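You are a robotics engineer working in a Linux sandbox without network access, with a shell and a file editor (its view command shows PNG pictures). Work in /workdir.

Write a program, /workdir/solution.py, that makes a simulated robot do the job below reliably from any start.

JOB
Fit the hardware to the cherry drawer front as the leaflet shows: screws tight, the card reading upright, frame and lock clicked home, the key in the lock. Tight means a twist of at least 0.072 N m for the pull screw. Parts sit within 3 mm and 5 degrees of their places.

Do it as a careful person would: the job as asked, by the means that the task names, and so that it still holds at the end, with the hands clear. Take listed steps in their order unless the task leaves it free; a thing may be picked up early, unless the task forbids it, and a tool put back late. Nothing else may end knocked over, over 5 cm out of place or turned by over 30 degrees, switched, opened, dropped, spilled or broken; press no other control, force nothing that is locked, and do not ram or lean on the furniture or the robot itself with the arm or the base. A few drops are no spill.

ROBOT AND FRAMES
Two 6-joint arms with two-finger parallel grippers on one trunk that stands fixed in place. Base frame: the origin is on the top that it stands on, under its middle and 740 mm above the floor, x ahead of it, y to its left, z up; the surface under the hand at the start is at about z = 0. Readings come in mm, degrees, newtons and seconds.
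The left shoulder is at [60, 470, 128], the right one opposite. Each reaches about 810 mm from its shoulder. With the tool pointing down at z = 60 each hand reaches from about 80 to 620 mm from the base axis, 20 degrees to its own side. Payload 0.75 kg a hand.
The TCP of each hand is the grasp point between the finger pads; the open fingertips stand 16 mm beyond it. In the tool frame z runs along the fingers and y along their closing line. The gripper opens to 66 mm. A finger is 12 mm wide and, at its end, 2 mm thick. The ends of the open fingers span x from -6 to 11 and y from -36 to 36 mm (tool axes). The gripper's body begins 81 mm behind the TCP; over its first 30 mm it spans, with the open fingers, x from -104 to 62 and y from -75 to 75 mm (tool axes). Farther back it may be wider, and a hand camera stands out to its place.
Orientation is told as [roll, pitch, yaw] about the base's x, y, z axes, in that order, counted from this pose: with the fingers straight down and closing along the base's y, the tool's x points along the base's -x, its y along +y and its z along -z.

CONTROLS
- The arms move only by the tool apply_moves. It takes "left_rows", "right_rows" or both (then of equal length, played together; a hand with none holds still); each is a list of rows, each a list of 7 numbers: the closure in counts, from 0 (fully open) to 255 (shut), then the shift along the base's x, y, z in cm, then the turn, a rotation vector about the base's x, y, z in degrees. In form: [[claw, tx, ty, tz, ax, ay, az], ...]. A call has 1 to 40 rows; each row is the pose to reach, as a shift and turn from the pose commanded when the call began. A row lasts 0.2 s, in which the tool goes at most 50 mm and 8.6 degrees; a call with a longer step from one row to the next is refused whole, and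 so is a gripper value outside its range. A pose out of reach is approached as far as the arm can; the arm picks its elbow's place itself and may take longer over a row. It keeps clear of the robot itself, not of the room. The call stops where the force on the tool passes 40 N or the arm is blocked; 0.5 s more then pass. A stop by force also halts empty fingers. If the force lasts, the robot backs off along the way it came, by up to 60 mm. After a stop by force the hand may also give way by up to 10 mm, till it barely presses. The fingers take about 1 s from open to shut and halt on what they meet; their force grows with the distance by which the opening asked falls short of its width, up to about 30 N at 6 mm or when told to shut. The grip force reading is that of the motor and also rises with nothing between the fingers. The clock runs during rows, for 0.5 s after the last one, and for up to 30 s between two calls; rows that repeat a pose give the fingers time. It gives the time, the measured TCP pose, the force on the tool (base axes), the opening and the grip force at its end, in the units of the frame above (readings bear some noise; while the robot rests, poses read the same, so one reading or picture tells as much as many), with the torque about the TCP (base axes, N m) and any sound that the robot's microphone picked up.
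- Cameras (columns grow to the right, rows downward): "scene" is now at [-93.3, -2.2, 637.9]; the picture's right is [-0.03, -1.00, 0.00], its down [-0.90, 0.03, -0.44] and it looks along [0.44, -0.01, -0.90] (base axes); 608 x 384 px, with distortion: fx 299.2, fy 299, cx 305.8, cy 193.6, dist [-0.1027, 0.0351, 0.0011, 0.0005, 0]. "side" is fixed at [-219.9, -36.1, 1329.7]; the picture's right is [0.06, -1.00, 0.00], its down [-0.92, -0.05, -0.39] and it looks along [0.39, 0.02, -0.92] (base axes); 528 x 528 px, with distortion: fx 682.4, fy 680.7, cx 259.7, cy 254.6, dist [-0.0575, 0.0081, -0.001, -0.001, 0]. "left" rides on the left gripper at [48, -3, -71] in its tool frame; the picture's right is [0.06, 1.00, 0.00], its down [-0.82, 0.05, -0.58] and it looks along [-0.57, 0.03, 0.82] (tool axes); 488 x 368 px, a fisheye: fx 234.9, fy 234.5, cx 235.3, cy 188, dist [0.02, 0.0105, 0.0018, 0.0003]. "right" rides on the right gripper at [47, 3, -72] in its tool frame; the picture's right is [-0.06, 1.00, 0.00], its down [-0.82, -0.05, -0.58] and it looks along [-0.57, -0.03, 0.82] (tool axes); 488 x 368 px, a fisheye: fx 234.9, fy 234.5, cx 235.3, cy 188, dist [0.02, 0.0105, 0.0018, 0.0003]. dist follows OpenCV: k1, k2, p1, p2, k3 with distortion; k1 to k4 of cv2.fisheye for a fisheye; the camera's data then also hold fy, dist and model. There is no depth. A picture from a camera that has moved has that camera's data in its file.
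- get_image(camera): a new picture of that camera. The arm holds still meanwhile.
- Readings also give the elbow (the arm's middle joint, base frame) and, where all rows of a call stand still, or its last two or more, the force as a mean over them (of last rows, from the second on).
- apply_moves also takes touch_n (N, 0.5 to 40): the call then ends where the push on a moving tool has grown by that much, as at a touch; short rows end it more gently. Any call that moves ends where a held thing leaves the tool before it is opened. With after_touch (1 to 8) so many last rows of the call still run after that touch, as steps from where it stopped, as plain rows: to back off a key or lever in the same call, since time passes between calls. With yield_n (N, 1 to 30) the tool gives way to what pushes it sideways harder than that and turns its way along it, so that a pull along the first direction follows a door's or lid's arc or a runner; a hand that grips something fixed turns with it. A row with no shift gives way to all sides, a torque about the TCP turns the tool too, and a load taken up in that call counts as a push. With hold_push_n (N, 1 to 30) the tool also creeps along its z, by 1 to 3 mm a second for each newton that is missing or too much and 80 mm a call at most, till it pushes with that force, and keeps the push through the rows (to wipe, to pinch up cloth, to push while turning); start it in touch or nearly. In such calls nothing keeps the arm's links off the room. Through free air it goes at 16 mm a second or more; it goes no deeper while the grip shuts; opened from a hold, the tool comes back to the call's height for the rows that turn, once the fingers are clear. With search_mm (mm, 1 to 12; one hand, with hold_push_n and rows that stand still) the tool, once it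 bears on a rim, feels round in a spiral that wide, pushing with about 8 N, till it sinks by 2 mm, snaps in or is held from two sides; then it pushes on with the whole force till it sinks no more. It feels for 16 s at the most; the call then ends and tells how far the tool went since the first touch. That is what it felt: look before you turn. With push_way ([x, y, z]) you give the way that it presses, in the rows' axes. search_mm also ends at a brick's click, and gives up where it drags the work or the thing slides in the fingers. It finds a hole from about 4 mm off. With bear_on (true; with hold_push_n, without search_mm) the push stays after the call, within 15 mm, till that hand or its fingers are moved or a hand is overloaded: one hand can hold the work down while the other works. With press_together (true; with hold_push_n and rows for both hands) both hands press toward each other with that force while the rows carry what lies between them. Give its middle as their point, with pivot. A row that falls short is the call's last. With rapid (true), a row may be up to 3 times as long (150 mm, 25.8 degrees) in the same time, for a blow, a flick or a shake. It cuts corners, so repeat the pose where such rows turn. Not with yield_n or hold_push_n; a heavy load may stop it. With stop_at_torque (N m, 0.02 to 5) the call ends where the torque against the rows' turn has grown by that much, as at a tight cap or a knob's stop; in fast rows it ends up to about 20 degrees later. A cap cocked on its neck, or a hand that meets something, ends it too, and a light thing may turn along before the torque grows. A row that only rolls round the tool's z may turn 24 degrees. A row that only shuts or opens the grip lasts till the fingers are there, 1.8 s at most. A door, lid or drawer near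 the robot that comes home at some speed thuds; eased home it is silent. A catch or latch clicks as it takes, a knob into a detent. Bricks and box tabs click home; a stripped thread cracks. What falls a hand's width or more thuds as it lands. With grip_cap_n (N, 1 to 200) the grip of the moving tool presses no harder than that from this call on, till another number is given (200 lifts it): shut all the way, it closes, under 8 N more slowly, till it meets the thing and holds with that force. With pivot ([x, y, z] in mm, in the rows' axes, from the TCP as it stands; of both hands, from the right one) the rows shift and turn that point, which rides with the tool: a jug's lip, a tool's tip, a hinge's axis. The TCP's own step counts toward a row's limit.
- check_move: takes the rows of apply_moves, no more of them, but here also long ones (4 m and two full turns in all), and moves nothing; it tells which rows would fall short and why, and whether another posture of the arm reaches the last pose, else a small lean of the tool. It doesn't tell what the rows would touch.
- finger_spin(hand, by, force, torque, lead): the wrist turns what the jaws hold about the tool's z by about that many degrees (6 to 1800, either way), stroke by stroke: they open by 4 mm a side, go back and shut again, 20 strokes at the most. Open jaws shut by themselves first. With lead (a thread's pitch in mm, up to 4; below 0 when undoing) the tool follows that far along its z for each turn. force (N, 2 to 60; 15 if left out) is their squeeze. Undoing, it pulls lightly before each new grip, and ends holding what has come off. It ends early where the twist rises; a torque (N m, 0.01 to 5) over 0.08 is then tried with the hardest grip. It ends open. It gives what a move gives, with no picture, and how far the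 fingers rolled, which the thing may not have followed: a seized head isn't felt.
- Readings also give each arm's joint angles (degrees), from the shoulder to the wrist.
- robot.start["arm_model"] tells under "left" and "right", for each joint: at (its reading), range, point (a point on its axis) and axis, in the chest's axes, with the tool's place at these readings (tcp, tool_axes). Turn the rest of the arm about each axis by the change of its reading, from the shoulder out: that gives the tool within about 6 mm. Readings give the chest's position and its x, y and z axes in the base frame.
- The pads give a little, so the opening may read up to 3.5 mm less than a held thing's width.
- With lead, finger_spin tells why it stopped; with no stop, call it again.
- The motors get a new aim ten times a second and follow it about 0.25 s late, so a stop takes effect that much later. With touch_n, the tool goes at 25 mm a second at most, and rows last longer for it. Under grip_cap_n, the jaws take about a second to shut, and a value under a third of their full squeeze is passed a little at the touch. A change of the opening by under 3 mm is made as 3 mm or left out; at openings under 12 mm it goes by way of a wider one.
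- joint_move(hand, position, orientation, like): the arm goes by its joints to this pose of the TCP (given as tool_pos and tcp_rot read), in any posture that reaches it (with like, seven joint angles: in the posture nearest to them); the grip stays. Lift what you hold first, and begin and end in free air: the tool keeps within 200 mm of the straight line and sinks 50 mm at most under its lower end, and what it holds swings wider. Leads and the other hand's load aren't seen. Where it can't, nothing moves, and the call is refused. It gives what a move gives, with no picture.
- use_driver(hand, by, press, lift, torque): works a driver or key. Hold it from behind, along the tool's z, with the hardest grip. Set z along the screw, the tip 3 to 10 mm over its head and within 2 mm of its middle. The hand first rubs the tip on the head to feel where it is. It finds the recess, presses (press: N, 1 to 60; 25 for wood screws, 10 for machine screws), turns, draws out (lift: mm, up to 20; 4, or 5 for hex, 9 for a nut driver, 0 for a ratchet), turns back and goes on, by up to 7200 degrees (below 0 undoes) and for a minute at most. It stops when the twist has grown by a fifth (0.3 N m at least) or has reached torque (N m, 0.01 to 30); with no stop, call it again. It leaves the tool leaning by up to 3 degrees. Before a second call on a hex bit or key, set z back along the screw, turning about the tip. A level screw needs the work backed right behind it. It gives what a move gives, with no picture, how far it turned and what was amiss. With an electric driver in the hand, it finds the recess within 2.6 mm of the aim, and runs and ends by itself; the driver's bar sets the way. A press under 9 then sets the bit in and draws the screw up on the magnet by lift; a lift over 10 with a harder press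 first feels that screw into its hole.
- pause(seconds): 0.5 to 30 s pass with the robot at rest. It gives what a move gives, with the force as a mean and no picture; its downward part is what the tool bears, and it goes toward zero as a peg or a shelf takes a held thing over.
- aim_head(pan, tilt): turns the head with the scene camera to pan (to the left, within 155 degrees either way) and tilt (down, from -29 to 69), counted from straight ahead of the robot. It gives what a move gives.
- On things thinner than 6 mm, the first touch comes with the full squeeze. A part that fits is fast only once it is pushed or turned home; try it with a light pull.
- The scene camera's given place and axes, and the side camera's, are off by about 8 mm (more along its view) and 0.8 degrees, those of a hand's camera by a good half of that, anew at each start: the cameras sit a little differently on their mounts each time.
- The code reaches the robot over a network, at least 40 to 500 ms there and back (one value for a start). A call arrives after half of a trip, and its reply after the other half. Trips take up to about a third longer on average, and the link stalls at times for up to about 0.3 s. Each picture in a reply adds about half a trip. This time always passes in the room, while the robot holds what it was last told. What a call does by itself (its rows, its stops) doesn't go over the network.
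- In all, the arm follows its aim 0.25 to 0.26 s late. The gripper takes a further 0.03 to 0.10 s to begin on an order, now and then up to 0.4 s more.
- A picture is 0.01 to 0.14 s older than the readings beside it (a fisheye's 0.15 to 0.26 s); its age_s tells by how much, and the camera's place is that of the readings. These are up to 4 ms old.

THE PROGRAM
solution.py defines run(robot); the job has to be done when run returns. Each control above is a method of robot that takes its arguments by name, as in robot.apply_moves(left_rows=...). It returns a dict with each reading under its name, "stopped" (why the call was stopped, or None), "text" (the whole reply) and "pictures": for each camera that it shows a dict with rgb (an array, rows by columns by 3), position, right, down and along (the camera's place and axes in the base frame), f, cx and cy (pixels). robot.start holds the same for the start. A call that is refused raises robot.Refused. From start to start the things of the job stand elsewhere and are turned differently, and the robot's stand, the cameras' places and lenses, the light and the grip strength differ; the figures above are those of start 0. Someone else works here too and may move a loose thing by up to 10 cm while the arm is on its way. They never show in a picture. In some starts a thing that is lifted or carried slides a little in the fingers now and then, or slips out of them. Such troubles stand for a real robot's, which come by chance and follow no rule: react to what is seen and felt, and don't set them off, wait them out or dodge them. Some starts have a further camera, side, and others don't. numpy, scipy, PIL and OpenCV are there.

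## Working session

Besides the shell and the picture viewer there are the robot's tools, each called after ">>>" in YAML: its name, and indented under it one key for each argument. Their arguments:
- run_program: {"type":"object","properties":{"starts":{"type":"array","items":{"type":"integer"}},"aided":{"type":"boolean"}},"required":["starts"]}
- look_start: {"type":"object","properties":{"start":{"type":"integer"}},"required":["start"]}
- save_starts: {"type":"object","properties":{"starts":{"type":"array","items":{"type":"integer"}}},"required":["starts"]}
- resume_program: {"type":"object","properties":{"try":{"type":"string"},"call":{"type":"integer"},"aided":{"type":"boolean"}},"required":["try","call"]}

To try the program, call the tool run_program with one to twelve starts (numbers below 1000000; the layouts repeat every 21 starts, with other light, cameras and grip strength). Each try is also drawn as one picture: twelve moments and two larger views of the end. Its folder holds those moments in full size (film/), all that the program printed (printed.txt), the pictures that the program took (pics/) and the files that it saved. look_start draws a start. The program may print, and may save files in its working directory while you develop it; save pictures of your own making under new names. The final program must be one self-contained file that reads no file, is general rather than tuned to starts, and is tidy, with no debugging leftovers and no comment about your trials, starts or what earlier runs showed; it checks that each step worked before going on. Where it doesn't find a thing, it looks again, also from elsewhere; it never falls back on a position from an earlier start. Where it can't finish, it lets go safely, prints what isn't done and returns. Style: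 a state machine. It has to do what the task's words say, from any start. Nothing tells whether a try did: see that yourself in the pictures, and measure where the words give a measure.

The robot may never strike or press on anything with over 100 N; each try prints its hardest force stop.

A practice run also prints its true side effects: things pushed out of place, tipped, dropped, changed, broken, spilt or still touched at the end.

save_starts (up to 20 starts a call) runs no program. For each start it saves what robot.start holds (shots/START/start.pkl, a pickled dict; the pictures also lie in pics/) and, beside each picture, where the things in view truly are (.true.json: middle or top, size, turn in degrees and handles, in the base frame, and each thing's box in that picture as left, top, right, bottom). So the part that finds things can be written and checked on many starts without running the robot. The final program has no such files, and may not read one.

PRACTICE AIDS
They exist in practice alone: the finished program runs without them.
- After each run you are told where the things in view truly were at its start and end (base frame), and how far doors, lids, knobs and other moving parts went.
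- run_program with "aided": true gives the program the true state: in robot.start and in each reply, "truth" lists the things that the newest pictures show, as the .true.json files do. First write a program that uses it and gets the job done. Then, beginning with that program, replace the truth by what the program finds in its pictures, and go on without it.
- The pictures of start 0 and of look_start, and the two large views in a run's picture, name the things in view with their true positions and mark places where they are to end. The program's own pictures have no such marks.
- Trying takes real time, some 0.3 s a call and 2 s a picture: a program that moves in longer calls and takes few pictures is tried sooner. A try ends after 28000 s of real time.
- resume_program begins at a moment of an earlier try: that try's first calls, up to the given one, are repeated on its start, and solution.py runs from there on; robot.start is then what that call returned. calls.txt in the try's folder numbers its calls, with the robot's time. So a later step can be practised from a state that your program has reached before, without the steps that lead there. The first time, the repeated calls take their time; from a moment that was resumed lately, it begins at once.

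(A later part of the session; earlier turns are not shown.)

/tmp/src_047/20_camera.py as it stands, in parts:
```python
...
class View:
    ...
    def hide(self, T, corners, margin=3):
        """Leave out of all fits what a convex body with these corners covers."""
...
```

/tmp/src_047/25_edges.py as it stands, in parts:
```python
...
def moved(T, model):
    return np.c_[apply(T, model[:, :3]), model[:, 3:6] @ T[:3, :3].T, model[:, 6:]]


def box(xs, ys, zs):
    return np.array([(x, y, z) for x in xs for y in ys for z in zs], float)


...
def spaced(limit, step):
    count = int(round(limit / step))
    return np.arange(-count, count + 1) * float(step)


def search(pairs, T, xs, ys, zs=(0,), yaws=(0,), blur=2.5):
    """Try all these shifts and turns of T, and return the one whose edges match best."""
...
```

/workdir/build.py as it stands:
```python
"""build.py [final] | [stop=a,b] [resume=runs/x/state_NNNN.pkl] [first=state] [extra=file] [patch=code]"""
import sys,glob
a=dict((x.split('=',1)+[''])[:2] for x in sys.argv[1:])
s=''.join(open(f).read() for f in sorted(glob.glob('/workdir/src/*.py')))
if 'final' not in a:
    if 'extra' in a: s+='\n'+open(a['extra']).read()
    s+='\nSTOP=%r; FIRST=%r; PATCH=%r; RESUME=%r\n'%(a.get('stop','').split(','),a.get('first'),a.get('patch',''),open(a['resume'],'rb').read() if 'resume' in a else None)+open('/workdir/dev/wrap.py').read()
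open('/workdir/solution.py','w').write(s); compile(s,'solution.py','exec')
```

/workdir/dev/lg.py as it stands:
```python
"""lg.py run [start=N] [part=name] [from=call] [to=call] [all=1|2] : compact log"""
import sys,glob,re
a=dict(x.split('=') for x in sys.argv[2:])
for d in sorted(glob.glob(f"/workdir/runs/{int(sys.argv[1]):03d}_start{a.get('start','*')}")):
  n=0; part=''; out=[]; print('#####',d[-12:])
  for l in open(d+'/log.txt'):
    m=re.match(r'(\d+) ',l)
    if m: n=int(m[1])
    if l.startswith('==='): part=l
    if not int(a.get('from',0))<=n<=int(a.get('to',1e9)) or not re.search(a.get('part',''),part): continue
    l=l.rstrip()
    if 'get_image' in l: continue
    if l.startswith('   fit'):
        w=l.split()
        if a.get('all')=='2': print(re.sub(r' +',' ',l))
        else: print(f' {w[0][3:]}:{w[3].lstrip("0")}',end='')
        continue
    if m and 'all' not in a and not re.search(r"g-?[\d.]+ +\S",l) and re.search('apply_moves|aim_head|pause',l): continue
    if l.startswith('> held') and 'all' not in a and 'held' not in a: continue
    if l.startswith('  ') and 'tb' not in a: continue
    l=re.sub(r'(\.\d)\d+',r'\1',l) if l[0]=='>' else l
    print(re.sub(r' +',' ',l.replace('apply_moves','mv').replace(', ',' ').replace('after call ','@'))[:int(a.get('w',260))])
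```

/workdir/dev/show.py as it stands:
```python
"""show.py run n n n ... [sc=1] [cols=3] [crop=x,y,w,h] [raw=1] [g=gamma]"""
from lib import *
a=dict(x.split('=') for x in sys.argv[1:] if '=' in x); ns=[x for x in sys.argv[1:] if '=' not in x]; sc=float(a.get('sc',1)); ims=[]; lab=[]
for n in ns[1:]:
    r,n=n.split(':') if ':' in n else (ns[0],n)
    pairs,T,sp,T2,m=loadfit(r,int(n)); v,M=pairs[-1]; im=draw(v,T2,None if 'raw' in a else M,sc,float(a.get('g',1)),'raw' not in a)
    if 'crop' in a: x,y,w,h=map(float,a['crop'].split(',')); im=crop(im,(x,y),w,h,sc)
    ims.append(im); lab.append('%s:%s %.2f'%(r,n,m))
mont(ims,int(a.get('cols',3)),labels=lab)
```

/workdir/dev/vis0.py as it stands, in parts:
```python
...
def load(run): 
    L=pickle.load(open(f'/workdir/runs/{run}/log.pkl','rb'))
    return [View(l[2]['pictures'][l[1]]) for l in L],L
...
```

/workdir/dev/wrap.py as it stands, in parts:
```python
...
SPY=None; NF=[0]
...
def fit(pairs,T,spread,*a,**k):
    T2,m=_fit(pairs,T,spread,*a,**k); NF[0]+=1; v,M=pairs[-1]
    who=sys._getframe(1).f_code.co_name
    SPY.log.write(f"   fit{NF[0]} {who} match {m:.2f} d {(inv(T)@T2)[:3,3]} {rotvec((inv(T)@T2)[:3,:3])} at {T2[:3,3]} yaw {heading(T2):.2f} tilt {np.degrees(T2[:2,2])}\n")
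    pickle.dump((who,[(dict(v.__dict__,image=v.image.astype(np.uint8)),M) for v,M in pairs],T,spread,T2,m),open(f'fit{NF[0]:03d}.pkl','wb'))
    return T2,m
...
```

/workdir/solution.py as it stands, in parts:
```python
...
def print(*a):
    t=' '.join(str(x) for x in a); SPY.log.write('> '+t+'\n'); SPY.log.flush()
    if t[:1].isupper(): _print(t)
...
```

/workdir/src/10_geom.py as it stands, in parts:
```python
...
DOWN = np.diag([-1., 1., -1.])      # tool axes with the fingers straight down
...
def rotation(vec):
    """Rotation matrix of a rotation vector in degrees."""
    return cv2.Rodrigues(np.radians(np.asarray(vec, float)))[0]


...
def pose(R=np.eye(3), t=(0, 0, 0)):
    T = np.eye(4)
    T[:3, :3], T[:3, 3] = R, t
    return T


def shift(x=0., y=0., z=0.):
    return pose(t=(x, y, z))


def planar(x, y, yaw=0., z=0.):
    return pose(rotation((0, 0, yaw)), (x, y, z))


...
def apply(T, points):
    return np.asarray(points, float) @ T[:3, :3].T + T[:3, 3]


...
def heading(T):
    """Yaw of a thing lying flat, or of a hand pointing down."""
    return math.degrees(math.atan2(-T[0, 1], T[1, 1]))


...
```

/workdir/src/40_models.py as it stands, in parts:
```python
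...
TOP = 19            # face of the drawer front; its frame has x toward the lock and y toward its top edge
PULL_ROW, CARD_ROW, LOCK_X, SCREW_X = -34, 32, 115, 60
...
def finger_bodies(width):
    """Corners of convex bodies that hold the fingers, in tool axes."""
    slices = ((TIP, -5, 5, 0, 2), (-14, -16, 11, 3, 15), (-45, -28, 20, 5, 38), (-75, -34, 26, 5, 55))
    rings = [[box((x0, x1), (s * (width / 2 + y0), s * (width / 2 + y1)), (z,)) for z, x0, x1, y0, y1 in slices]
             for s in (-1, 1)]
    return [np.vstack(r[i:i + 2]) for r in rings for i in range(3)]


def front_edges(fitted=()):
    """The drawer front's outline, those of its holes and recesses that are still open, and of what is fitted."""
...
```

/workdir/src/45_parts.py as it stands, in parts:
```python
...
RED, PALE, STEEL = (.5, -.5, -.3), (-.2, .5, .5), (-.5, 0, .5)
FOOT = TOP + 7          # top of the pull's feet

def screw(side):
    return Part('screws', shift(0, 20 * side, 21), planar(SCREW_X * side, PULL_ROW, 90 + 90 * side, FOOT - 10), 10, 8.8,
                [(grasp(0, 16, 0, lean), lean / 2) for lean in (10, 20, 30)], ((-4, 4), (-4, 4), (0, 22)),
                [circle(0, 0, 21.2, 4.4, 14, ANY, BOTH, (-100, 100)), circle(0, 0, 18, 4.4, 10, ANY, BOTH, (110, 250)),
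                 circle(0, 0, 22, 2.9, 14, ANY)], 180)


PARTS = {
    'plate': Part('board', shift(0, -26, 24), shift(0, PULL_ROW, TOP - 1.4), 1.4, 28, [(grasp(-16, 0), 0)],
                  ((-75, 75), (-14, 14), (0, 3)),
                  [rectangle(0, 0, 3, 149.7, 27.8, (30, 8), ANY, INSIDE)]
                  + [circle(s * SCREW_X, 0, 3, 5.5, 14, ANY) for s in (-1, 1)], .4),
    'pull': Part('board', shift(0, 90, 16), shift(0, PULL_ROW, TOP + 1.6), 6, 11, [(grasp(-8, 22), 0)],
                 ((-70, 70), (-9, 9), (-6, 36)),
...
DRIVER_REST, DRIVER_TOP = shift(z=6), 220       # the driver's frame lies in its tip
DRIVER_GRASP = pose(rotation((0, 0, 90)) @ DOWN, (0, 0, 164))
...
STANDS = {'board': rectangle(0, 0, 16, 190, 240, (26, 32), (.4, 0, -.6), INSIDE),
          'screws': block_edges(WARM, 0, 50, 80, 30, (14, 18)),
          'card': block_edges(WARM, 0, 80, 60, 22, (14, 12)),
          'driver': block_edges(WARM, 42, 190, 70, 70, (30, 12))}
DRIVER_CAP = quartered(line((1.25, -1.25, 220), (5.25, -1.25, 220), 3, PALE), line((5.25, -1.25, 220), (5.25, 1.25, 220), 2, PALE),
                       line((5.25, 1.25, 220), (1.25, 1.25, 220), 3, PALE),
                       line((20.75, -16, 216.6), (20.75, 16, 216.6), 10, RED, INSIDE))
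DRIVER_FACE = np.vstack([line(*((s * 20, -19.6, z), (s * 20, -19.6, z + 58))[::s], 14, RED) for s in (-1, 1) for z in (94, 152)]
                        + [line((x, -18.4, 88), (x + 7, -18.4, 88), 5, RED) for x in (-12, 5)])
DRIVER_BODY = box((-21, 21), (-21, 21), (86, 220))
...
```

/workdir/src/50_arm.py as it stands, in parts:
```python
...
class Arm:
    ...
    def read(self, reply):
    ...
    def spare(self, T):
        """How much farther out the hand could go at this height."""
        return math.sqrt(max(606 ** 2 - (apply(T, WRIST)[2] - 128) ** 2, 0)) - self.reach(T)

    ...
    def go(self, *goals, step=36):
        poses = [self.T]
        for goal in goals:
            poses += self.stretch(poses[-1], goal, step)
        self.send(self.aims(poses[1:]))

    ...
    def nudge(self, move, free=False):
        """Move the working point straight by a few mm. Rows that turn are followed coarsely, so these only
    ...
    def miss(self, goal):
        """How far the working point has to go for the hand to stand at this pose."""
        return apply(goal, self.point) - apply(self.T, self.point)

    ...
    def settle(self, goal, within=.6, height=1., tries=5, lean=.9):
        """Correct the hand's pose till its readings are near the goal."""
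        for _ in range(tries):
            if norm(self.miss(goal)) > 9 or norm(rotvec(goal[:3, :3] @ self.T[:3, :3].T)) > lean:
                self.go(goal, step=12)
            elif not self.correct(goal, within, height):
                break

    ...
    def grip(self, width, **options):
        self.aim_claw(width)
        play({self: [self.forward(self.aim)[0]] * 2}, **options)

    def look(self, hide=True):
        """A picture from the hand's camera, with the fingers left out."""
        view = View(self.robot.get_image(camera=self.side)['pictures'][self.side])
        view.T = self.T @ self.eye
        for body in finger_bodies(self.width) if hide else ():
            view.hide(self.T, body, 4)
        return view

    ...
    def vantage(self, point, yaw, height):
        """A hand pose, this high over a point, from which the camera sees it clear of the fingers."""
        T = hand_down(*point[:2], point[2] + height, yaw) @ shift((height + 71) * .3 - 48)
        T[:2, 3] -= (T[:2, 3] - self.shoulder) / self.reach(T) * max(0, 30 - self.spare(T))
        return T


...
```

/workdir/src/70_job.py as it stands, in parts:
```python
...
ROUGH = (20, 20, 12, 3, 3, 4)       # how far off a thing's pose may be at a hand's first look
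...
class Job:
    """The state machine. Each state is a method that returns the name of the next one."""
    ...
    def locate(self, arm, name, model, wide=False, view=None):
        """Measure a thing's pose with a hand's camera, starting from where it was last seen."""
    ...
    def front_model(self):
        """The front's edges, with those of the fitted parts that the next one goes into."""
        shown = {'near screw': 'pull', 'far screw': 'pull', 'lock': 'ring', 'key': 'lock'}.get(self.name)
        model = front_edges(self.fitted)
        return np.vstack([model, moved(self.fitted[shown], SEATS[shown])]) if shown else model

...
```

```bash
cd /workdir && python3 -c "
import json
d=json.load(open('shots/0/pics/000_scene.true.json'))
print(d.keys() if isinstance(d,dict) else type(d))
for k,v in d.items():
  if isinstance(v,list):
    for t in v: print({a:b for a,b in t.items() if a!='box'} if isinstance(t,dict) else t)
  else: print(k,v)
" | cut -c1-420; for r in 045 046; do cat runs/${r}_start0/solution.py | grep -v RESUME | sed -n '/^def _peek2/,/dev wrapper/p' | cut -c1-200; done; python3 dev/lg.py 46 all=1 w=170 | tail -50
```

```text
dict_keys(['time_s', 'things'])
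time_s 0.0
{'name': 'cherry drawer front', 'centre': [232.0, -15.0, 10.0], 'size': [340.0, 144.0, 19.0], 'yaw': -83.0, 'tilt': 0, 'foot_top_z': [0.0, 19.0]}
{'name': 'pull backplate', 'centre': [387.0, 289.0, 26.0], 'size': [150.0, 28.0, 3.0], 'yaw': -88.0, 'tilt': 0, 'foot_top_z': [24.0, 27.0]}
{'name': 'drawer pull', 'centre': [503.0, 293.0, 31.0], 'size': [140.0, 18.0, 41.0], 'yaw': -88.0, 'tilt': 0, 'foot_top_z': [10.0, 52.0]}
{'name': 'label card', 'centre': [183.0, -358.0, 31.0], 'size': [76.0, 38.0, 2.0], 'yaw': -52.0, 'tilt': 0, 'foot_top_z': [30.0, 32.0]}
{'name': 'lock ring', 'centre': [328.0, 288.0, 26.0], 'size': [30.0, 30.0, 4.0], 'yaw': -88.0, 'tilt': 0, 'foot_top_z': [24.0, 28.0]}
{'name': 'drawer key', 'centre': [331.0, 228.0, 25.0], 'size': [24.0, 6.0, 44.0], 'yaw': -88.0, 'tilt': 3, 'foot_top_z': [3.0, 47.0]}
{'name': 'pull screw', 'centre': [234.0, -257.0, 32.0], 'size': [9.0, 9.0, 22.0], 'yaw': -78.0, 'tilt': 0, 'foot_top_z': [21.0, 43.0]}
{'name': 'pull screw', 'centre': [273.0, -249.0, 32.0], 'size': [9.0, 9.0, 22.0], 'yaw': -78.0, 'tilt': 0, 'foot_top_z': [21.0, 43.0]}
{'name': 'card frame', 'centre': [448.0, 291.0, 16.0], 'size': [104.0, 48.0, 13.0], 'yaw': -88.0, 'tilt': 0, 'foot_top_z': [9.0, 22.0]}
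{'name': 'drawer lock', 'centre': [326.0, 348.0, 16.0], 'size': [24.0, 24.0, 24.0], 'yaw': -88.0, 'tilt': 0, 'foot_top_z': [4.0, 28.0]}
{'name': 'hardware board', 'centre': [413.0, 290.0, 14.0], 'size': [190.0, 240.0, 27.0], 'yaw': -88.0, 'tilt': 0, 'foot_top_z': [0.0, 27.0]}
{'name': 'electric cross screwdriver', 'centre': [382.0, -285.0, 159.0], 'size': [42.0, 42.0, 134.0], 'yaw': -99.0, 'tilt': 0, 'foot_top_z': [92.0, 226.0]}
{'name': 'way bar (green end pushed in: it drives in; red: o', 'centre': [377.0, -284.0, 108.0], 'moves': 'slides', 'axis': [-0.99, 0.16, -0.01], 'now': 5.0, 'shut_open': [-5.0, 5.0]}
{'name': 'electric cross screwdriver shaft', 'centre': [383.0, -285.0, 55.0], 'moves': 'turns', 'axis': [-0.01, 0.0, 1.0], 'pivot': [383.0, -285.0, 6.0], 'now': -0.0, 'shut_open': [0.0, 360.0]}
{'name': 'screw block', 'centre': [253.0, -253.0, 15.0], 'size': [50.0, 80.0, 30.0], 'yaw': -78.0, 'tilt': 0, 'foot_top_z': [0.0, 30.0]}
{'name': 'cross screwdriver', 'centre': [370.0, -367.0, 101.0], 'size': [32.0, 28.0, 190.0], 'yaw': -99.0, 'tilt': 1, 'foot_top_z': [6.0, 196.0]}
def _peek2(self):
    arm=self.right; B=self.places['screws']; self.grasped=self.held; arm.load=3.4
    arm.go(self.over(B,(45,20,88),-90),step=30)
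    B=self.tipview('screws',SCREW_BLOCK,True)
    for y in (20,-20):
        arm.go(self.over(B,(0,y,52),-90),step=20)
        for z in (47,44.5):
            B=self.tipview('screws',SCREW_BLOCK)
            for i in range(7):
                if not arm.correct(self.over(B,(0,y,z),-90),.3,.8): break
        B=self.tipview('screws',SCREW_BLOCK)
        for i in range(7):
            if not arm.correct(self.over(B,(0,y,44.2),-90),.25,.6): break
        tr(self)
        for z in (42.5,41,39.5,38.5):
            arm.nudge(arm.miss(self.over(B,(0,y,z),-90))); print('miss',arm.miss(self.over(B,(0,y,43),-90))); tr(self)
        self.tipview('screws',SCREW_BLOCK)
        for z in (41,43,46,50,55,60):
            arm.nudge(arm.miss(self.over(B,(0,y,z),-90))); print('miss',arm.miss(self.over(B,(0,y,43),-90))); tr(self)
        self.tipview('screws',SCREW_BLOCK)
        if any(t['name']=='pull screw' and t['centre'][2]>40 for t in SPY.last): break
    return 'done'
Job.peek2=_peek2



# ================= dev wrapper (never in the final program)
def _peek2(self):
    arm=self.right; B=self.places['screws']; self.grasped=self.held; arm.load=3.4
    arm.go(self.over(B,(45,20,88),-90),step=30)
    B=self.tipview('screws',SCREW_BLOCK,True)
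    for y in (20,):
        arm.go(self.over(B,(0,y,52),-90),step=20)
        for z in (46,43):
            B=self.tipview('screws',SCREW_BLOCK)
            for i in range(7):
                if not arm.correct(self.over(B,(0,y,z),-90),.3,.8): break
        self.G=self.over(B,(0,y,43),-90)
        tr(self)
        for z in (41,39.5,38,37,36,35,34):
            arm.nudge(arm.miss(self.over(B,(0,y,z),-90))); tr(self)
            if abs([t['now'] for t in SPY.last if 'shaft' in t['name']][0])>30: break
        self.tipview('screws',SCREW_BLOCK)
        for z in (41,43,46,50,55,60):
            arm.nudge(arm.miss(self.over(B,(0,y,z),-90))); tr(self)
        self.tipview('screws',SCREW_BLOCK)
    return 'done'
Job.peek2=_peek2



# ================= dev wrapper (never in the final program)
##### s/046_start0
109 190.9 pause [('seconds' 0.5)]
110 192.0 pause [('seconds' 0.5)]
=== peek2 @110 t=192.0
111 196.2 mv [] r [278.4 -290.4 250.0] [-0.9 1.0 -80.0] F[3.4 4.0 -0.6] w41.7 g30.3
 1:.94 2:1.00> tip [ -2.7 1.3 163.6] off [37.4 18.8 85.1] [0.4 0.3 ]
113 198.3 mv [] r [271.1 -253.0 217.3] [-0.7 0.5 -78.5] F[3.7 2.4 1.1] w41.7 g29.9
 3:.97 4:1.00> tip [ -2.6 1.5 163.6] off [-0.1 19.5 52.7] [-0.0 0.0]
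115 200.7 mv [] r [272.2 -252.9 212.5] [-0.5 0.7 -78.5] F[3.3 3.0 1.8] w41.7 g30.3
116 202.4 mv [] r [272.1 -252.9 212.3] [-0.5 0.7 -78.5] F[-2.6 -2.6 -4.3] w41.7 g30.3
117 204.2 mv [] r [272.1 -253.0 211.8] [-0.5 0.7 -78.5] F[3.4 3.1 1.7] w41.7 g30.2
118 206.0 mv [] r [272.2 -252.7 211.1] [-0.5 0.7 -78.5] F[3.1 2.3 0.4] w41.7 g30.1
119 207.6 mv [] r [271.5 -253.5 211.1] [-0.7 0.6 -78.5] F[-1.2 -1.8 -5.6] w41.7 g29.8
 5:.95 6:1.00> tip [ -2.6 1.4 163.6] off [ 0.3 19.8 46.8 ] [0.0 0.1]
121 209.7 mv [] r [271.4 -253.8 207.5] [-0.6 0.6 -78.5] F[-1.2 0.6 -3.2] w41.7 g29.5
122 211.3 mv [] r [271.6 -253.4 207.5] [-0.5 0.7 -78.5] F[1.4 0.2 -2.4] w41.7 g29.9
123 212.9 mv [] r [271.5 -253.5 207.3] [-0.6 0.7 -78.5] F[3.6 2.0 -0.4] w41.7 g30.0
> truth [-0.1 0.0 0. ] [([273.0 -249.0 32.0] 0 -78.0)] [([273.0 -248.0 45.0] 0.2)]
125 214.8 mv [] r [271.9 -253.5 205.8] [-0.5 0.7 -78.5] F[-2.4 -2.8 -3.7] w41.7 g29.7
> truth [-0.8 -0.0 1.5 ] [([273.0 -249.0 32.0] 0 -78.0)] [([273.0 -248.0 44.0] 0.2)]
127 216.7 mv [] r [271.8 -253.4 204.9] [-0.5 0.7 -78.5] F[2.7 3.2 -1.8] w41.7 g30.2
> truth [-0.7 -0.1 2.4 ] [([273.0 -249.0 32.0] 0 -78.0)] [([273.0 -248.0 43.0] 0.2)]
129 218.6 mv [] r [271.6 -253.6 203.0] [-0.5 0.7 -78.5] F[2.2 2.0 -0.9] w41.7 g29.7
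> truth [-0.5 0.0 4.3 ] [([273.0 -249.0 32.0] 2 -78.0)] [([273.0 -248.0 40.0] 0.2)]
131 220.6 mv [] r [271.3 -252.9 202.2] [-0.4 0.7 -78.4] F[2.5 3.1 3.0] w41.7 g29.8
> truth [-0.5 -0.7 5.1 ] [([273.0 -248.0 32.0] 4 -78.0)] [([273.0 -248.0 40.0] 0.2)]
133 222.5 mv [] r [271.8 -253.3 202.3] [-0.3 0.6 -78.4] F[0.2 -0.8 2.2] w41.7 g29.9
> truth [-1.3 -0.0 5. ] [([273.0 -249.0 32.0] 5 148.0)] [([274.0 -248.0 40.0] -140.6)]
 7:.95 8:1.00> tip [ -2.7 1.5 163.6] off [ 0.2 21.3 38.5] [ 0.0 -0.3 ]
136 224.7 mv [] r [270.8 -253.1 205.2] [-0.5 0.6 -78.4] F[-2.2 -0.9 -2.9] w41.7 g29.6
> truth [ 0.2 -0.1 2.1 ] [([273.0 -249.0 32.0] 0 63.0)] [([272.0 -248.0 43.0] -223.5)]
138 226.6 mv [] r [271.2 -253.5 207.1] [-0.5 0.5 -78.5] F[-0.5 -0.5 -4.5] w41.7 g30.2
> truth [-0.2 0.5 0.2 ] [([273.0 -249.0 32.0] 0 63.0)] [([273.0 -249.0 45.0] -223.5)]
140 228.7 mv [] r [270.8 -252.9 210.3] [-0.6 0.5 -78.4] F[-1.4 -2.3 -5.1] w41.7 g30.0
> truth [ 0.4 -0.0 -3. ] [([273.0 -249.0 32.0] 0 63.0)] [([272.0 -249.0 48.0] -223.5)]
142 230.8 mv [] r [271.1 -252.8 214.4] [-0.6 0.5 -78.4] F[-2.6 -1.1 -5.1] w41.7 g30.3
> truth [ 0.1 -0.1 -7.1 ] [([273.0 -249.0 32.0] 0 63.0)] [([273.0 -248.0 52.0] -223.5)]
144 232.9 mv [] r [270.9 -253.1 219.2] [-0.7 0.4 -78.4] F[-4.4 -4.9 -9.2] w41.7 g30.0
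> truth [ 0.5 0.5 -11.9 ] [([273.0 -249.0 32.0] 0 63.0)] [([272.0 -249.0 57.0] -223.5)]
146 235.0 mv [] r [271.1 -252.8 223.0] [-0.7 0.4 -78.4] F[-0.6 -1.1 -4.2] w41.7 g30.2
> truth [ 0.3 0.2 -15.7 ] [([273.0 -249.0 32.0] 0 63.0)] [([272.0 -249.0 61.0] -223.5)]
 9:.97 10:.96> tip [ -2.7 1.3 163.6] off [ 0.2 19.1 58.6] [-0.1 0.1]
real 64 s
```

```bash
cd /workdir && cp -r src /tmp/src_048 && python3 - <<'E'
import re
s=open('src/45_parts.py').read()
s=s.replace("FOOT = TOP + 7          # top of the pull's feet","FOOT = TOP + 7          # top of the pull's feet")
s=s.replace("planar(SCREW_X * side, PULL_ROW, 90 + 90 * side, FOOT - 10), 10, 8.8","planar(SCREW_X * side, PULL_ROW, 90 + 90 * side, FOOT - 13), 13, 8.8")
s=s.replace("shift(0, PULL_ROW, TOP + 1.6), 6, 11","shift(0, PULL_ROW, TOP + 3), 6, 11")
open('src/45_parts.py','w').write(s)
E
cat > /tmp/x.py <<'E'
def tr(self,tag=''):
    self.robot.get_image(camera='scene')
    print('truth',tag,[(t['centre'],t.get('tilt'),t.get('yaw')) for t in SPY.last if t['name'] in('pull screw',)],[(t['pivot'],t['now']) for t in SPY.last if 'shaft' in t['name']])
def flat(T,z): return planar(T[0,3],T[1,3],heading(T),z)
def _fetch(self):
    arm=self.right; arm.claw=0; self.name='far screw'
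    self.fitted['pull']=flat(self.fitted['pull'],22)
    self.heads={}
    for name,s in (('far screw',1),('near screw',-1)):
        F=self.places['front']
        arm.go(arm.vantage(apply(F,(s*60,-34,35)),heading(F)+90,45))
        v=arm.look(); F=self.locate(arm,'front',self.front_model(),view=v)
        H=F@planar(s*60,-34,-90,13)
        H=search([(v,PARTS[name].edges)],H,spaced(3,.5),spaced(3,.5),blur=1.2)
        H,m=fit([(v,PARTS[name].edges)],H,(2,2,.01,.01,.01,.01),(3,2,1.5))
        self.heads[name]=(inv(F)@H)[:3,3]; print('head',self.heads[name])
    S=self.places['driver']
    arm.go(shift(z=300-arm.T[2,3])@arm.T)
    arm.go(arm.vantage(apply(S,(10,0,226)),heading(S)+90,65),step=48)
    v=arm.look(); S=self.locate(arm,'driver',np.vstack([STANDS['driver'],moved(DRIVER_REST,DRIVER_CAP)]),wide=True,view=v)
    D=S@DRIVER_REST
    for z in (85,40):
        arm.go(D@shift(z=z)@DRIVER_GRASP); arm.settle(D@shift(z=z)@DRIVER_GRASP,1.5,2)
        v=arm.look(); D=search([(v,DRIVER_CAP)],D,spaced(6,1),spaced(6,1),yaws=spaced(12,2),blur=1.5)
        D,m=fit([(v,DRIVER_CAP)],D,(3,3,1,.3,.3,2))
    arm.go(D@DRIVER_GRASP); arm.settle(D@DRIVER_GRASP,1,2)
    arm.grip(0,grip_cap_n=200)
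    v=arm.look(hide=False); D2,m=fit([(v,DRIVER_FACE)],D,(2,2,1,1,1,2))
    v.hide(D,DRIVER_BODY); S=self.locate(arm,'driver',STANDS['driver'],view=v)
    print('tip',(inv(arm.T)@D)[:3,3],(inv(arm.T)@D2)[:3,3],(inv(arm.T)@S@DRIVER_REST)[:3,3])
    self.grasped=self.held=inv(arm.T)@D2; self.docked=inv(S)@D2; arm.load=3.4
    arm.go(shift(z=85)@arm.T,step=20)
    return 'peek2'
def _tipview(self,name,model,wide=False):
    arm=self.right; v=arm.look(hide=False); D,m=fit([(v,DRIVER_FACE)],arm.T@self.grasped,(2,2,.3,1,1,2))
    self.held=inv(arm.T)@D; arm.point=self.held[:3,3]
    for b in finger_bodies(arm.width): v.hide(arm.T,b,4)
    v.hide(D,DRIVER_BODY,0); v.hide(D,box((-5,5),(-32,0),(96,108)),1)
    B=self.locate(arm,name,model,wide,v); o=inv(B)@D
    print('tip',arm.point,'off',o[:3,3],np.degrees(o[:2,2]))
    return B
def _over(self,T,p,yaw): return T@planar(p[0],p[1],yaw,p[2])@inv(self.held)
def _peek2(self):
    arm=self.right; F=self.places['front']; x,y,_=self.heads['near screw']
    print('spare',arm.spare(self.over(F,(60,y+30,85),0)))
    arm.go(self.over(F,(x,y+30,85),0),step=30)
    F=self.tipview('front',self.front_model(),True)
    arm.go(self.over(F,(x,y,60),0),step=20)
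    F=self.tipview('front',self.front_model())
    arm.go(self.over(F,(x,y,45),0),step=20)
    F=self.tipview('front',self.front_model())
    tr(self)
    return 'peek3'
Job.fetch=_fetch; Job.peek2=_peek2; Job.tipview=_tipview; Job.over=_over
E
python3 build.py resume=runs/048_start0/state_0198.pkl first=fetch extra=/tmp/x.py stop=peek3
```

```text
(no output)
```

>>> resume_program:
  try: "048_start0"
  call: 198
  aided: true

```text
start 0: the program ran to its end; ended at 336 s after 25 calls; force stops 0; side effects: hw drivers power is still touched; picture: runs/050_start0/film.png
truly, at the start (base frame, mm): cherry drawer front middle [232.0, -15.0, 10.0], turned -83.0 degrees; pull backplate middle [387.0, 289.0, 26.0], turned -88.0 degrees; drawer pull middle [503.0, 293.0, 31.0], turned -88.0 degrees; label card middle [183.0, -358.0, 31.0], turned -52.0 degrees; lock ring middle [328.0, 288.0, 26.0], turned -88.0 degrees; drawer key middle [331.0, 228.0, 25.0], turned -88.0 degrees; pull screw middle [234.0, -257.0, 32.0], turned -78.0 degrees; pull screw middle [273.0, -249.0, 32.0], turned -78.0 degrees; card frame middle [448.0, 291.0, 16.0], turned -88.0 degrees; drawer lock middle [326.0, 348.0, 16.0], turned -88.0 degrees; hardware board middle [413.0, 290.0, 14.0], turned -88.0 degrees; electric cross screwdriver middle [382.0, -285.0, 159.0], turned -99.0 degrees; way bar (green end pushed in: it drives in; red: o middle [377.0, -284.0, 108.0], slid to 5.0 (shut -5.0, open 5.0); electric cross screwdriver shaft middle [383.0, -285.0, 55.0], turned to -0.0 degrees (shut 0.0, open 360.0); screw block middle [253.0, -253.0, 15.0], turned -78.0 degrees; cross screwdriver middle [370.0, -367.0, 101.0], turned -99.0 degrees
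truly, at the end (base frame, mm): cherry drawer front middle [253.0, 0.0, 10.0], turned -6.0 degrees; pull backplate middle [250.0, -33.0, 21.0], turned -6.0 degrees; drawer pull middle [249.0, -34.0, 37.0], turned -6.0 degrees; label card middle [183.0, -358.0, 31.0], turned -52.0 degrees; lock ring middle [328.0, 288.0, 26.0], turned -88.0 degrees; drawer key middle [331.0, 228.0, 25.0], turned -88.0 degrees; pull screw middle [309.0, -40.0, 24.0], turned 31.0 degrees; card frame middle [448.0, 291.0, 16.0], turned -88.0 degrees; drawer lock middle [326.0, 348.0, 16.0], turned -88.0 degrees; electric cross screwdriver middle [197.0, -29.0, 207.0], turned -6.0 degrees; way bar (green end pushed in: it drives in; red: o middle [195.0, -33.0, 156.0], slid to 5.0 (shut -5.0, open 5.0); electric cross screwdriver shaft middle [194.0, -28.0, 103.0], turned to 0.2 degrees (shut 0.0, open 360.0); screw block middle [252.0, -256.0, 15.0], turned -77.0 degrees; hardware board middle [413.0, 290.0, 14.0], turned -88.0 degrees; card rest middle [183.0, -358.0, 15.0], turned -52.0 degrees; cross screwdriver middle [370.0, -367.0, 101.0], turned -99.0 degrees
truly, parts that move: way bar (green end pushed in: it drives in; red: o slides from -5 (shut) to 5 (open) mm: 5 at the start, 5 to 5 on the way, 5 at the end; electric cross screwdriver shaft turns from 0 (shut) to 360 (open) degrees: -0 at the start, -0 to 0.2 on the way, 0.2 at the end
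```

```bash
cd /workdir && python3 dev/lg.py 50 all=2 w=190; python3 dev/show.py 50 1 2 3 4 11 13 15 sc=1 cols=3
```

```text
##### s/050_start0
199 298.5 pause [('seconds' 0.5)]
200 299.6 pause [('seconds' 0.5)]
=== fetch card @200 t=299.6
201 304.6 mv [] r [309.1 -28.4 81.4] [-0.4 0.2 83.2] F[2.6 2.3 0.5] w66.0 g0.0
 fit1 locate match 0.76 d [ 0.32 -0.08 -0.74] [-0.77 0.09 0.12] at [254.8 1.52 0.1 ] yaw -6.71 tilt [0.62 0.5 ]
 fit2 _fetch match 0.58 d [ 0.5 0.37 -0. ] [-0. 0. 0.] at [310.43 -39.14 12.85] yaw -96.72 tilt [0.62 0.5 ]
> head [ 59.8 -34. 13. ]
203 306.9 mv [] r [195.0 -13.0 76.9] [0.2 0.4 83.0] F[1.5 8.2 0.2] w66.0 g0.0
 fit3 locate match 0.73 d [ 0.91 0.15 -1.19] [-0.2 -0.28 0.05] at [255.53 0.06 -1.09] yaw -6.66 tilt [0.37 0.73]
 fit4 _fetch match 0.61 d [ 0.4 -0.14 -0. ] [-0. 0. 0.] at [191.95 -26.46 12.66] yaw -96.67 tilt [0.37 0.73]
> head [-60.1 -33.9 13. ]
205 310.3 mv [] r [192.7 -14.3 303.8] [0.2 0.0 83.3] F[1.4 4.9 4.6] w66.0 g0.1
206 315.5 mv [] r [389.3 -301.9 288.1] [0.1 0.4 -14.1] F[-8.7 -5.0 -10.7] w66.0 g0.1
 fit5 locate match 0.83 d [ 0.73 -1.23 -1.09] [-0.33 -0.2 0.7 ] at [ 382.95 -287.43 -1.09] yaw -99.30 tilt [0.36 0.14]
208 317.3 mv [] r [385.3 -285.9 251.9] [-0.1 0.8 -9.1] F[8.8 5.2 6.6] w66.0 g0.0
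209 319.1 mv [] r [385.3 -286.1 255.8] [-0.1 0.7 -9.0] F[-7.5 -4.0 -4.7] w66.0 g0.2
 fit6 _fetch match 1.00 d [-0.72 -0.33 -1.03] [-0.14 0.09 -0.15] at [ 383.75 -286.82 3.87] yaw -99.45 tilt [0.49 0.03]
211 320.8 mv [] r [386.6 -286.1 206.8] [-0.2 0.5 -9.3] F[2.0 1.0 -1.6] w66.0 g0.1
 fit7 _fetch match 1.00 d [-0.6 0.71 1.06] [ 0.29 0.13 -0.07] at [ 385.55 -286.51 4.91] yaw -99.52 tilt [ 0.18 -0.05]
213 322.6 mv [] r [386.5 -287.0 168.4] [-0.1 0.2 -9.6] F[1.8 0.2 2.1] w66.0 g0.0
214 324.4 mv [('grip_cap_n' 200)] r [386.5 -287.0 168.3] [-0.1 0.2 -9.6] F[1.1 -0.2 1.5] w41.7 g29.9
 fit8 _fetch match 0.95 d [ 0.6 0. -0.48] [-0.13 0.07 0.17] at [ 385.45 -287.1 4.43] yaw -99.35 tilt [ 0.3 -0.15]
 fit9 locate match 0.88 d [0.53 0.16 0.97] [-0.06 -0.05 -0.25] at [ 384.74 -286.74 -0.14] yaw -99.55 tilt [0.43 0.19]
> tip [ 0.4 0.6 163.3] [ 0.4 0.0 163.8] [ 1.1 0.2 162.4]
216 327.2 mv [] r [386.0 -287.1 253.3] [-0.1 0.4 -9.8] F[-7.2 -4.7 -13.2] w41.7 g30.3
=== peek2 far screw @216 t=327.2
> spare -15.7
217 332.4 mv [] r [197.4 4.6 251.8] [-0.1 0.4 82.8] F[0.8 0.2 -2.3] w41.7 g29.7
 fit10 _tipview match 0.92 d [ 0.12 0.13 -0.05] [ 0.06 -0.03 0.21] at [197.61 3.1 87.88] yaw -6.75 tilt [0.12 0.44]
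 fit11 locate match 0.82 d [ 1.91 2.3 -0.18] [ 0.3 -0.14 0.28] at [254.37 -0.51 -1.25] yaw -6.39 tilt [0.2 0.45]
> tip [ 0.3 -0.1 163.9] off [-57.0 -3.4 88.9] [-0.0 -0.0]
219 334.6 mv [] r [193.2 -25.4 218.3] [0.2 0.8 83.2] F[3.9 15.1 3.0] w41.7 g29.9
 fit12 _tipview match 0.94 d [-0.1 0.17 -0.01] [ 0.05 0.02 -0.44] at [192.22 -27.86 54.43] yaw -6.99 tilt [0.51 0.81]
 fit13 locate match 0.85 d [ 0.87 -0.27 1.86] [-0.12 1.78 -0.14] at [256.7 -1.03 0.61] yaw -6.52 tilt [1.98 0.37]
> tip [ 0.2 0.1 163.8] off [-62.7 -34.5 51.4 ] [-1.5 0.2]
221 336.2 mv [] r [198.9 -26.0 215.5] [1.3 0.4 83.5] F[1.8 4.1 -0.4] w41.7 g30.0
 fit14 _tipview match 0.94 d [-0.13 0.07 -0.03] [ 0.03 0.05 -0.02] at [194.9 -27.07 51.64] yaw -6.27 tilt [1.59 0.31]
 fit15 locate match 0.87 d [ 0.15 -1.24 0.04] [0.04 0.21 0.02] at [256.88 -0.79 0.64] yaw -6.50 tilt [2.18 0.3 ]
> tip [ 0.3 0.1 163.9] off [-60.4 -33.6 48.4] [-0.5 -0.0]
> truth [([309.0 -40.0 24.0] 0 31.0)] [([193.0 -28.0 54.0] 0.2)]
=== peek3 far screw @223 t=336.2
real 29 s
```

View /tmp/m.png

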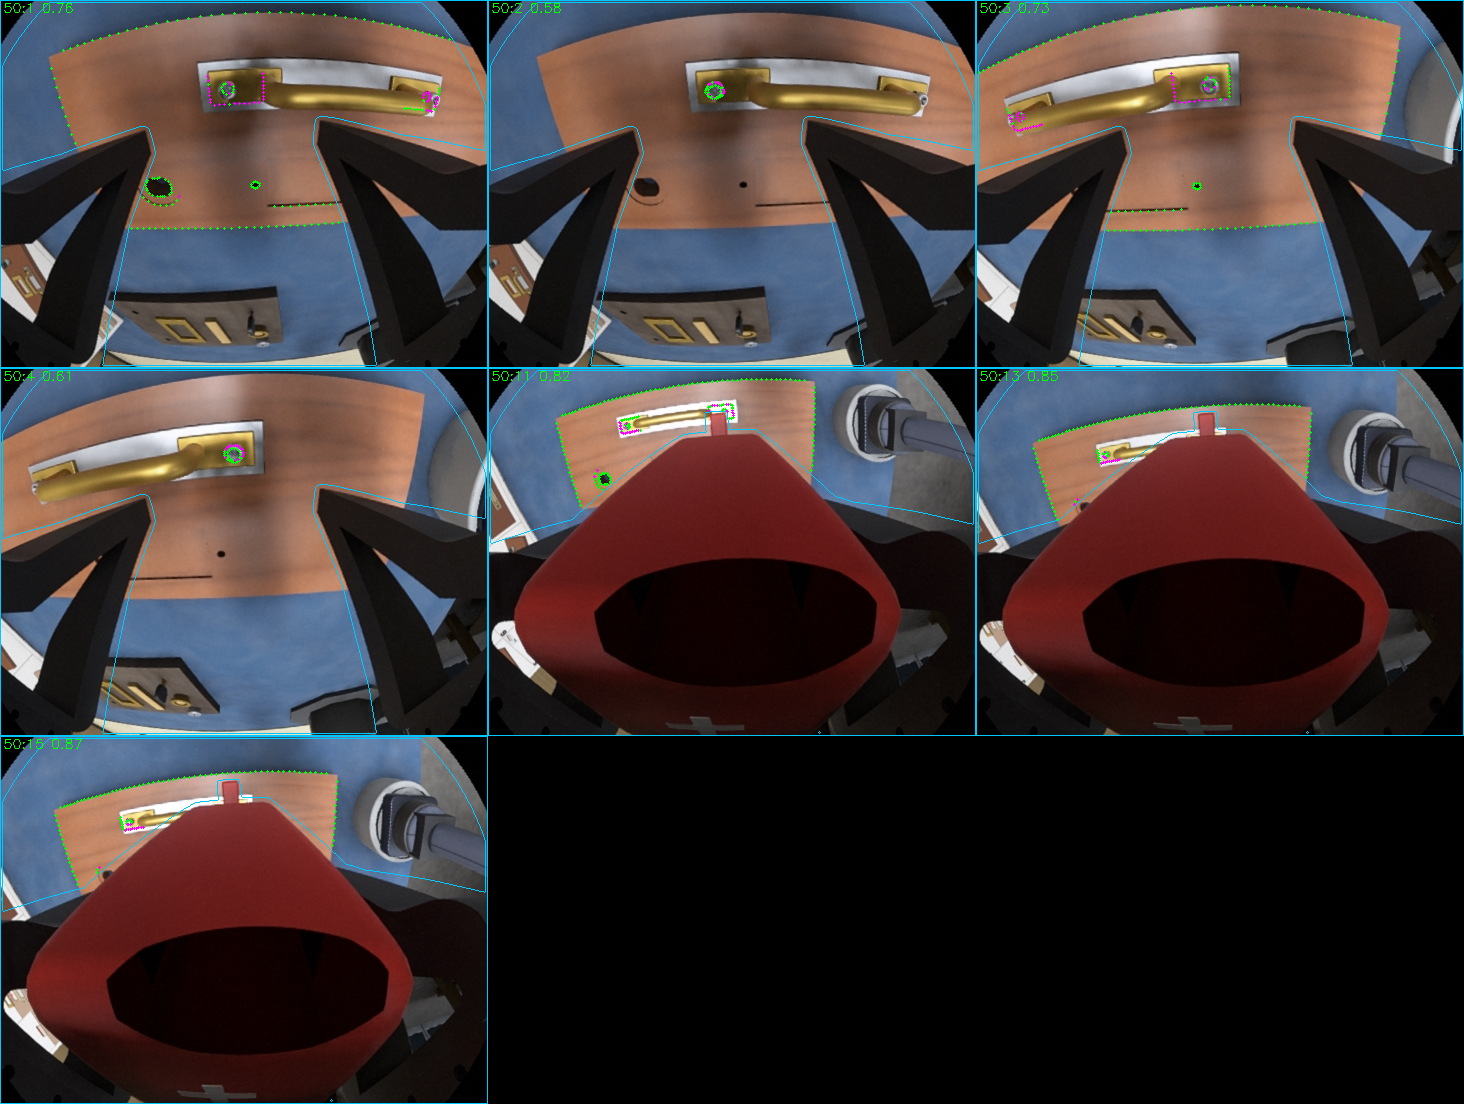

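```bash
cd /workdir && python3 - <<'E'
import pickle
s=pickle.load(open('shots/0/start.pkl','rb'))
print(s['arm_model']['left']['range'])
E
cat >> /tmp/x.py <<'E'
def _peek3(self):
    arm=self.left; F=self.places['front']=flat(self.places['front'],0); arm.claw=0; arm.point=np.zeros(3)
    self.right.nudge(self.right.miss(self.over(F,(-60,-34,40),0)))
    for az in (-28,28,0):
        G=F@planar(-60,-34,-90+az)@planar(-95,0,0,60)@pose(rotation((0,-28,0))@DOWN)
        if az==-28: arm.go(shift(y=60,z=60)@G,G)
        else: arm.go(G)
        v=arm.look(); self.places['front']=F
        fit([(v,front_edges(self.fitted))],search([(v,front_edges(self.fitted))],F,spaced(20,2),spaced(20,2),yaws=spaced(4,2)),ROUGH)
    tr(self)
    return 'peek4'
Job.peek3=_peek3
E
python3 build.py resume=runs/050_start0/state_0223.pkl extra=/tmp/x.py stop=peek4; tail -2 runs/050_start0/calls.txt
```

```text
[[-175.0, 175.0], [-104.0, 70.0], [0.0, 0.0], [2.0, 178.0], [-175.0, 175.0], [-105.0, 126.0], [-175.0, 175.0]]
222 336.2 s get_image
223 336.4 s get_image
```

>>> resume_program:
  try: "050_start0"
  call: 223
  aided: true

```text
start 0: the program ran to its end; ended at 355 s after 10 calls; force stops 0; side effects: hw drivers power is still touched; picture: runs/051_start0/film.png
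truly, at the start (base frame, mm): cherry drawer front middle [232.0, -15.0, 10.0], turned -83.0 degrees; pull backplate middle [387.0, 289.0, 26.0], turned -88.0 degrees; drawer pull middle [503.0, 293.0, 31.0], turned -88.0 degrees; label card middle [183.0, -358.0, 31.0], turned -52.0 degrees; lock ring middle [328.0, 288.0, 26.0], turned -88.0 degrees; drawer key middle [331.0, 228.0, 25.0], turned -88.0 degrees; pull screw middle [234.0, -257.0, 32.0], turned -78.0 degrees; pull screw middle [273.0, -249.0, 32.0], turned -78.0 degrees; card frame middle [448.0, 291.0, 16.0], turned -88.0 degrees; drawer lock middle [326.0, 348.0, 16.0], turned -88.0 degrees; hardware board middle [413.0, 290.0, 14.0], turned -88.0 degrees; electric cross screwdriver middle [382.0, -285.0, 159.0], turned -99.0 degrees; way bar (green end pushed in: it drives in; red: o middle [377.0, -284.0, 108.0], slid to 5.0 (shut -5.0, open 5.0); electric cross screwdriver shaft middle [383.0, -285.0, 55.0], turned to -0.0 degrees (shut 0.0, open 360.0); screw block middle [253.0, -253.0, 15.0], turned -78.0 degrees; cross screwdriver middle [370.0, -367.0, 101.0], turned -99.0 degrees
truly, at the end (base frame, mm): cherry drawer front middle [253.0, 0.0, 10.0], turned -6.0 degrees; pull backplate middle [250.0, -33.0, 21.0], turned -6.0 degrees; drawer pull middle [249.0, -34.0, 37.0], turned -6.0 degrees; label card middle [183.0, -358.0, 31.0], turned -52.0 degrees; lock ring middle [328.0, 288.0, 26.0], turned -88.0 degrees; drawer key middle [331.0, 228.0, 25.0], turned -88.0 degrees; pull screw middle [190.0, -27.0, 24.0], turned -158.0 degrees; pull screw middle [309.0, -40.0, 24.0], turned 31.0 degrees; card frame middle [448.0, 291.0, 16.0], turned -88.0 degrees; drawer lock middle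 [326.0, 348.0, 16.0], turned -88.0 degrees; electric cross screwdriver middle [196.0, -29.0, 191.0], turned -6.0 degrees; way bar (green end pushed in: it drives in; red: o middle [195.0, -34.0, 141.0], slid to 5.0 (shut -5.0, open 5.0); electric cross screwdriver shaft middle [194.0, -29.0, 88.0], turned to 0.2 degrees (shut 0.0, open 360.0); screw block middle [252.0, -256.0, 15.0], turned -77.0 degrees; hardware board middle [413.0, 290.0, 14.0], turned -88.0 degrees; card rest middle [183.0, -358.0, 15.0], turned -52.0 degrees
truly, parts that move: way bar (green end pushed in: it drives in; red: o slides from -5 (shut) to 5 (open) mm: 5 at the start, 5 to 5 on the way, 5 at the end; electric cross screwdriver shaft turns from 0 (shut) to 360 (open) degrees: -0 at the start, -0 to 0.2 on the way, 0.2 at the end
```

```bash
cd /workdir && python3 dev/lg.py 51 all=2 w=190; python3 dev/show.py 51 1 2 3 sc=1.3 cols=3
```

```text
##### s/051_start0
224 337.5 pause [('seconds' 0.5)]
225 338.6 pause [('seconds' 0.5)]
=== peek3 far screw @225 t=338.6
226 341.0 mv [] r [198.7 -26.5 202.9] [1.4 0.9 83.4] F[0.9 -0.9 -4.6] w41.7 g29.9
227 348.2 mv [] l [247.4 53.8 61.9] [0.0 -27.5 -124.6] F[-6.3 8.4 -1.3] w66.0 g0.1
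 fit1 _peek3 match 0.87 d [1.56 2.25 0.43] [0.98 0.28 0.17] at [252.48 -0.2 0.43] yaw -4.34 tilt [ 0.2 -1. ]
229 351.9 mv [] l [159.2 61.6 56.1] [0.5 -27.7 -68.6] F[2.1 -6.0 -4.2] w66.0 g0.0
 fit2 _peek3 match 0.88 d [-0.31 3.21 3.08] [-0.78 0.49 -0.05] at [254.52 -1.4 3.08] yaw -4.55 tilt [0.55 0.73]
231 354.5 mv [] l [204.4 66.8 61.0] [-0.4 -27.8 -95.9] F[1.3 -0.4 0.1] w66.0 g0.1
 fit3 _peek3 match 0.91 d [-0.96 1.82 1.63] [0.23 0.48 0.13] at [253.91 -0.74 1.63] yaw -4.38 tilt [ 0.46 -0.27]
> truth [([190.0 -27.0 24.0] 0 -158.0) ([309.0 -40.0 24.0] 0 31.0)] [([193.0 -29.0 38.0] 0.2)]
=== peek4 far screw @233 t=354.5
real 16 s
```

View /tmp/m.png

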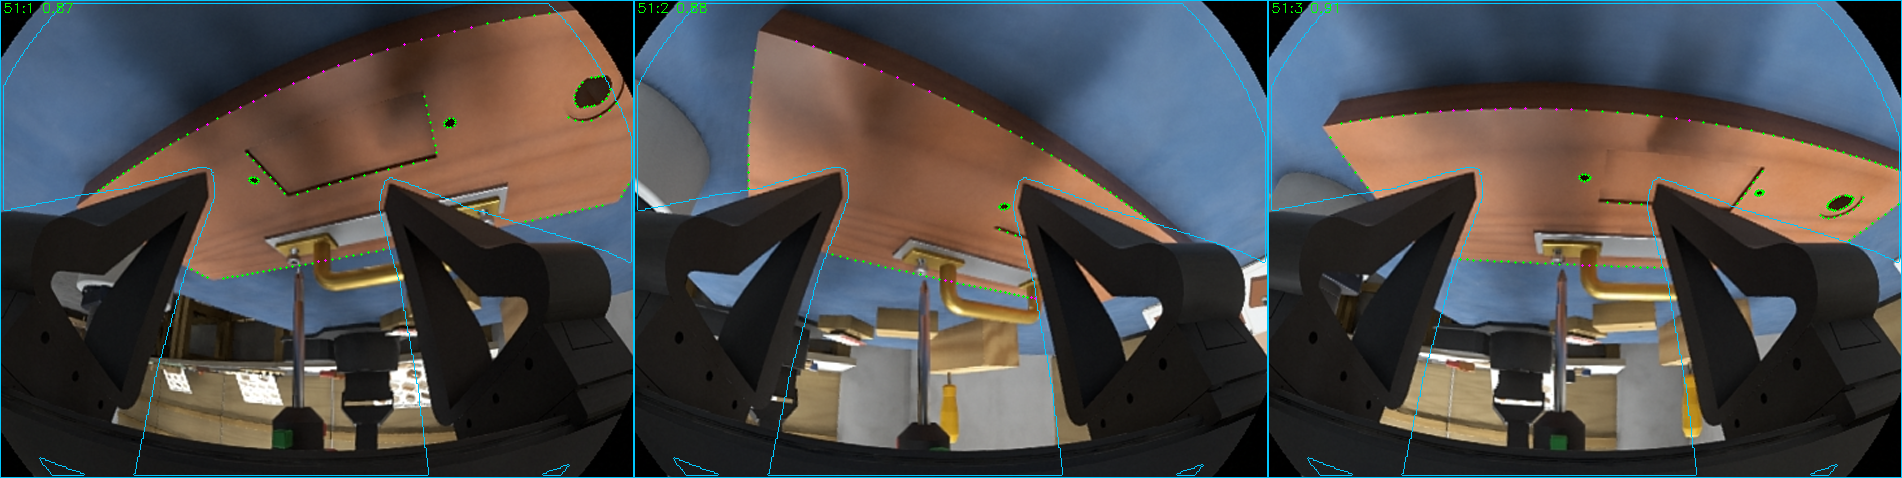

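```bash
cd /workdir && python3 dev/show.py 51 1 2 3 sc=6 cols=3 raw=1 crop=226,250,90,190
```

```text
(no output)
```

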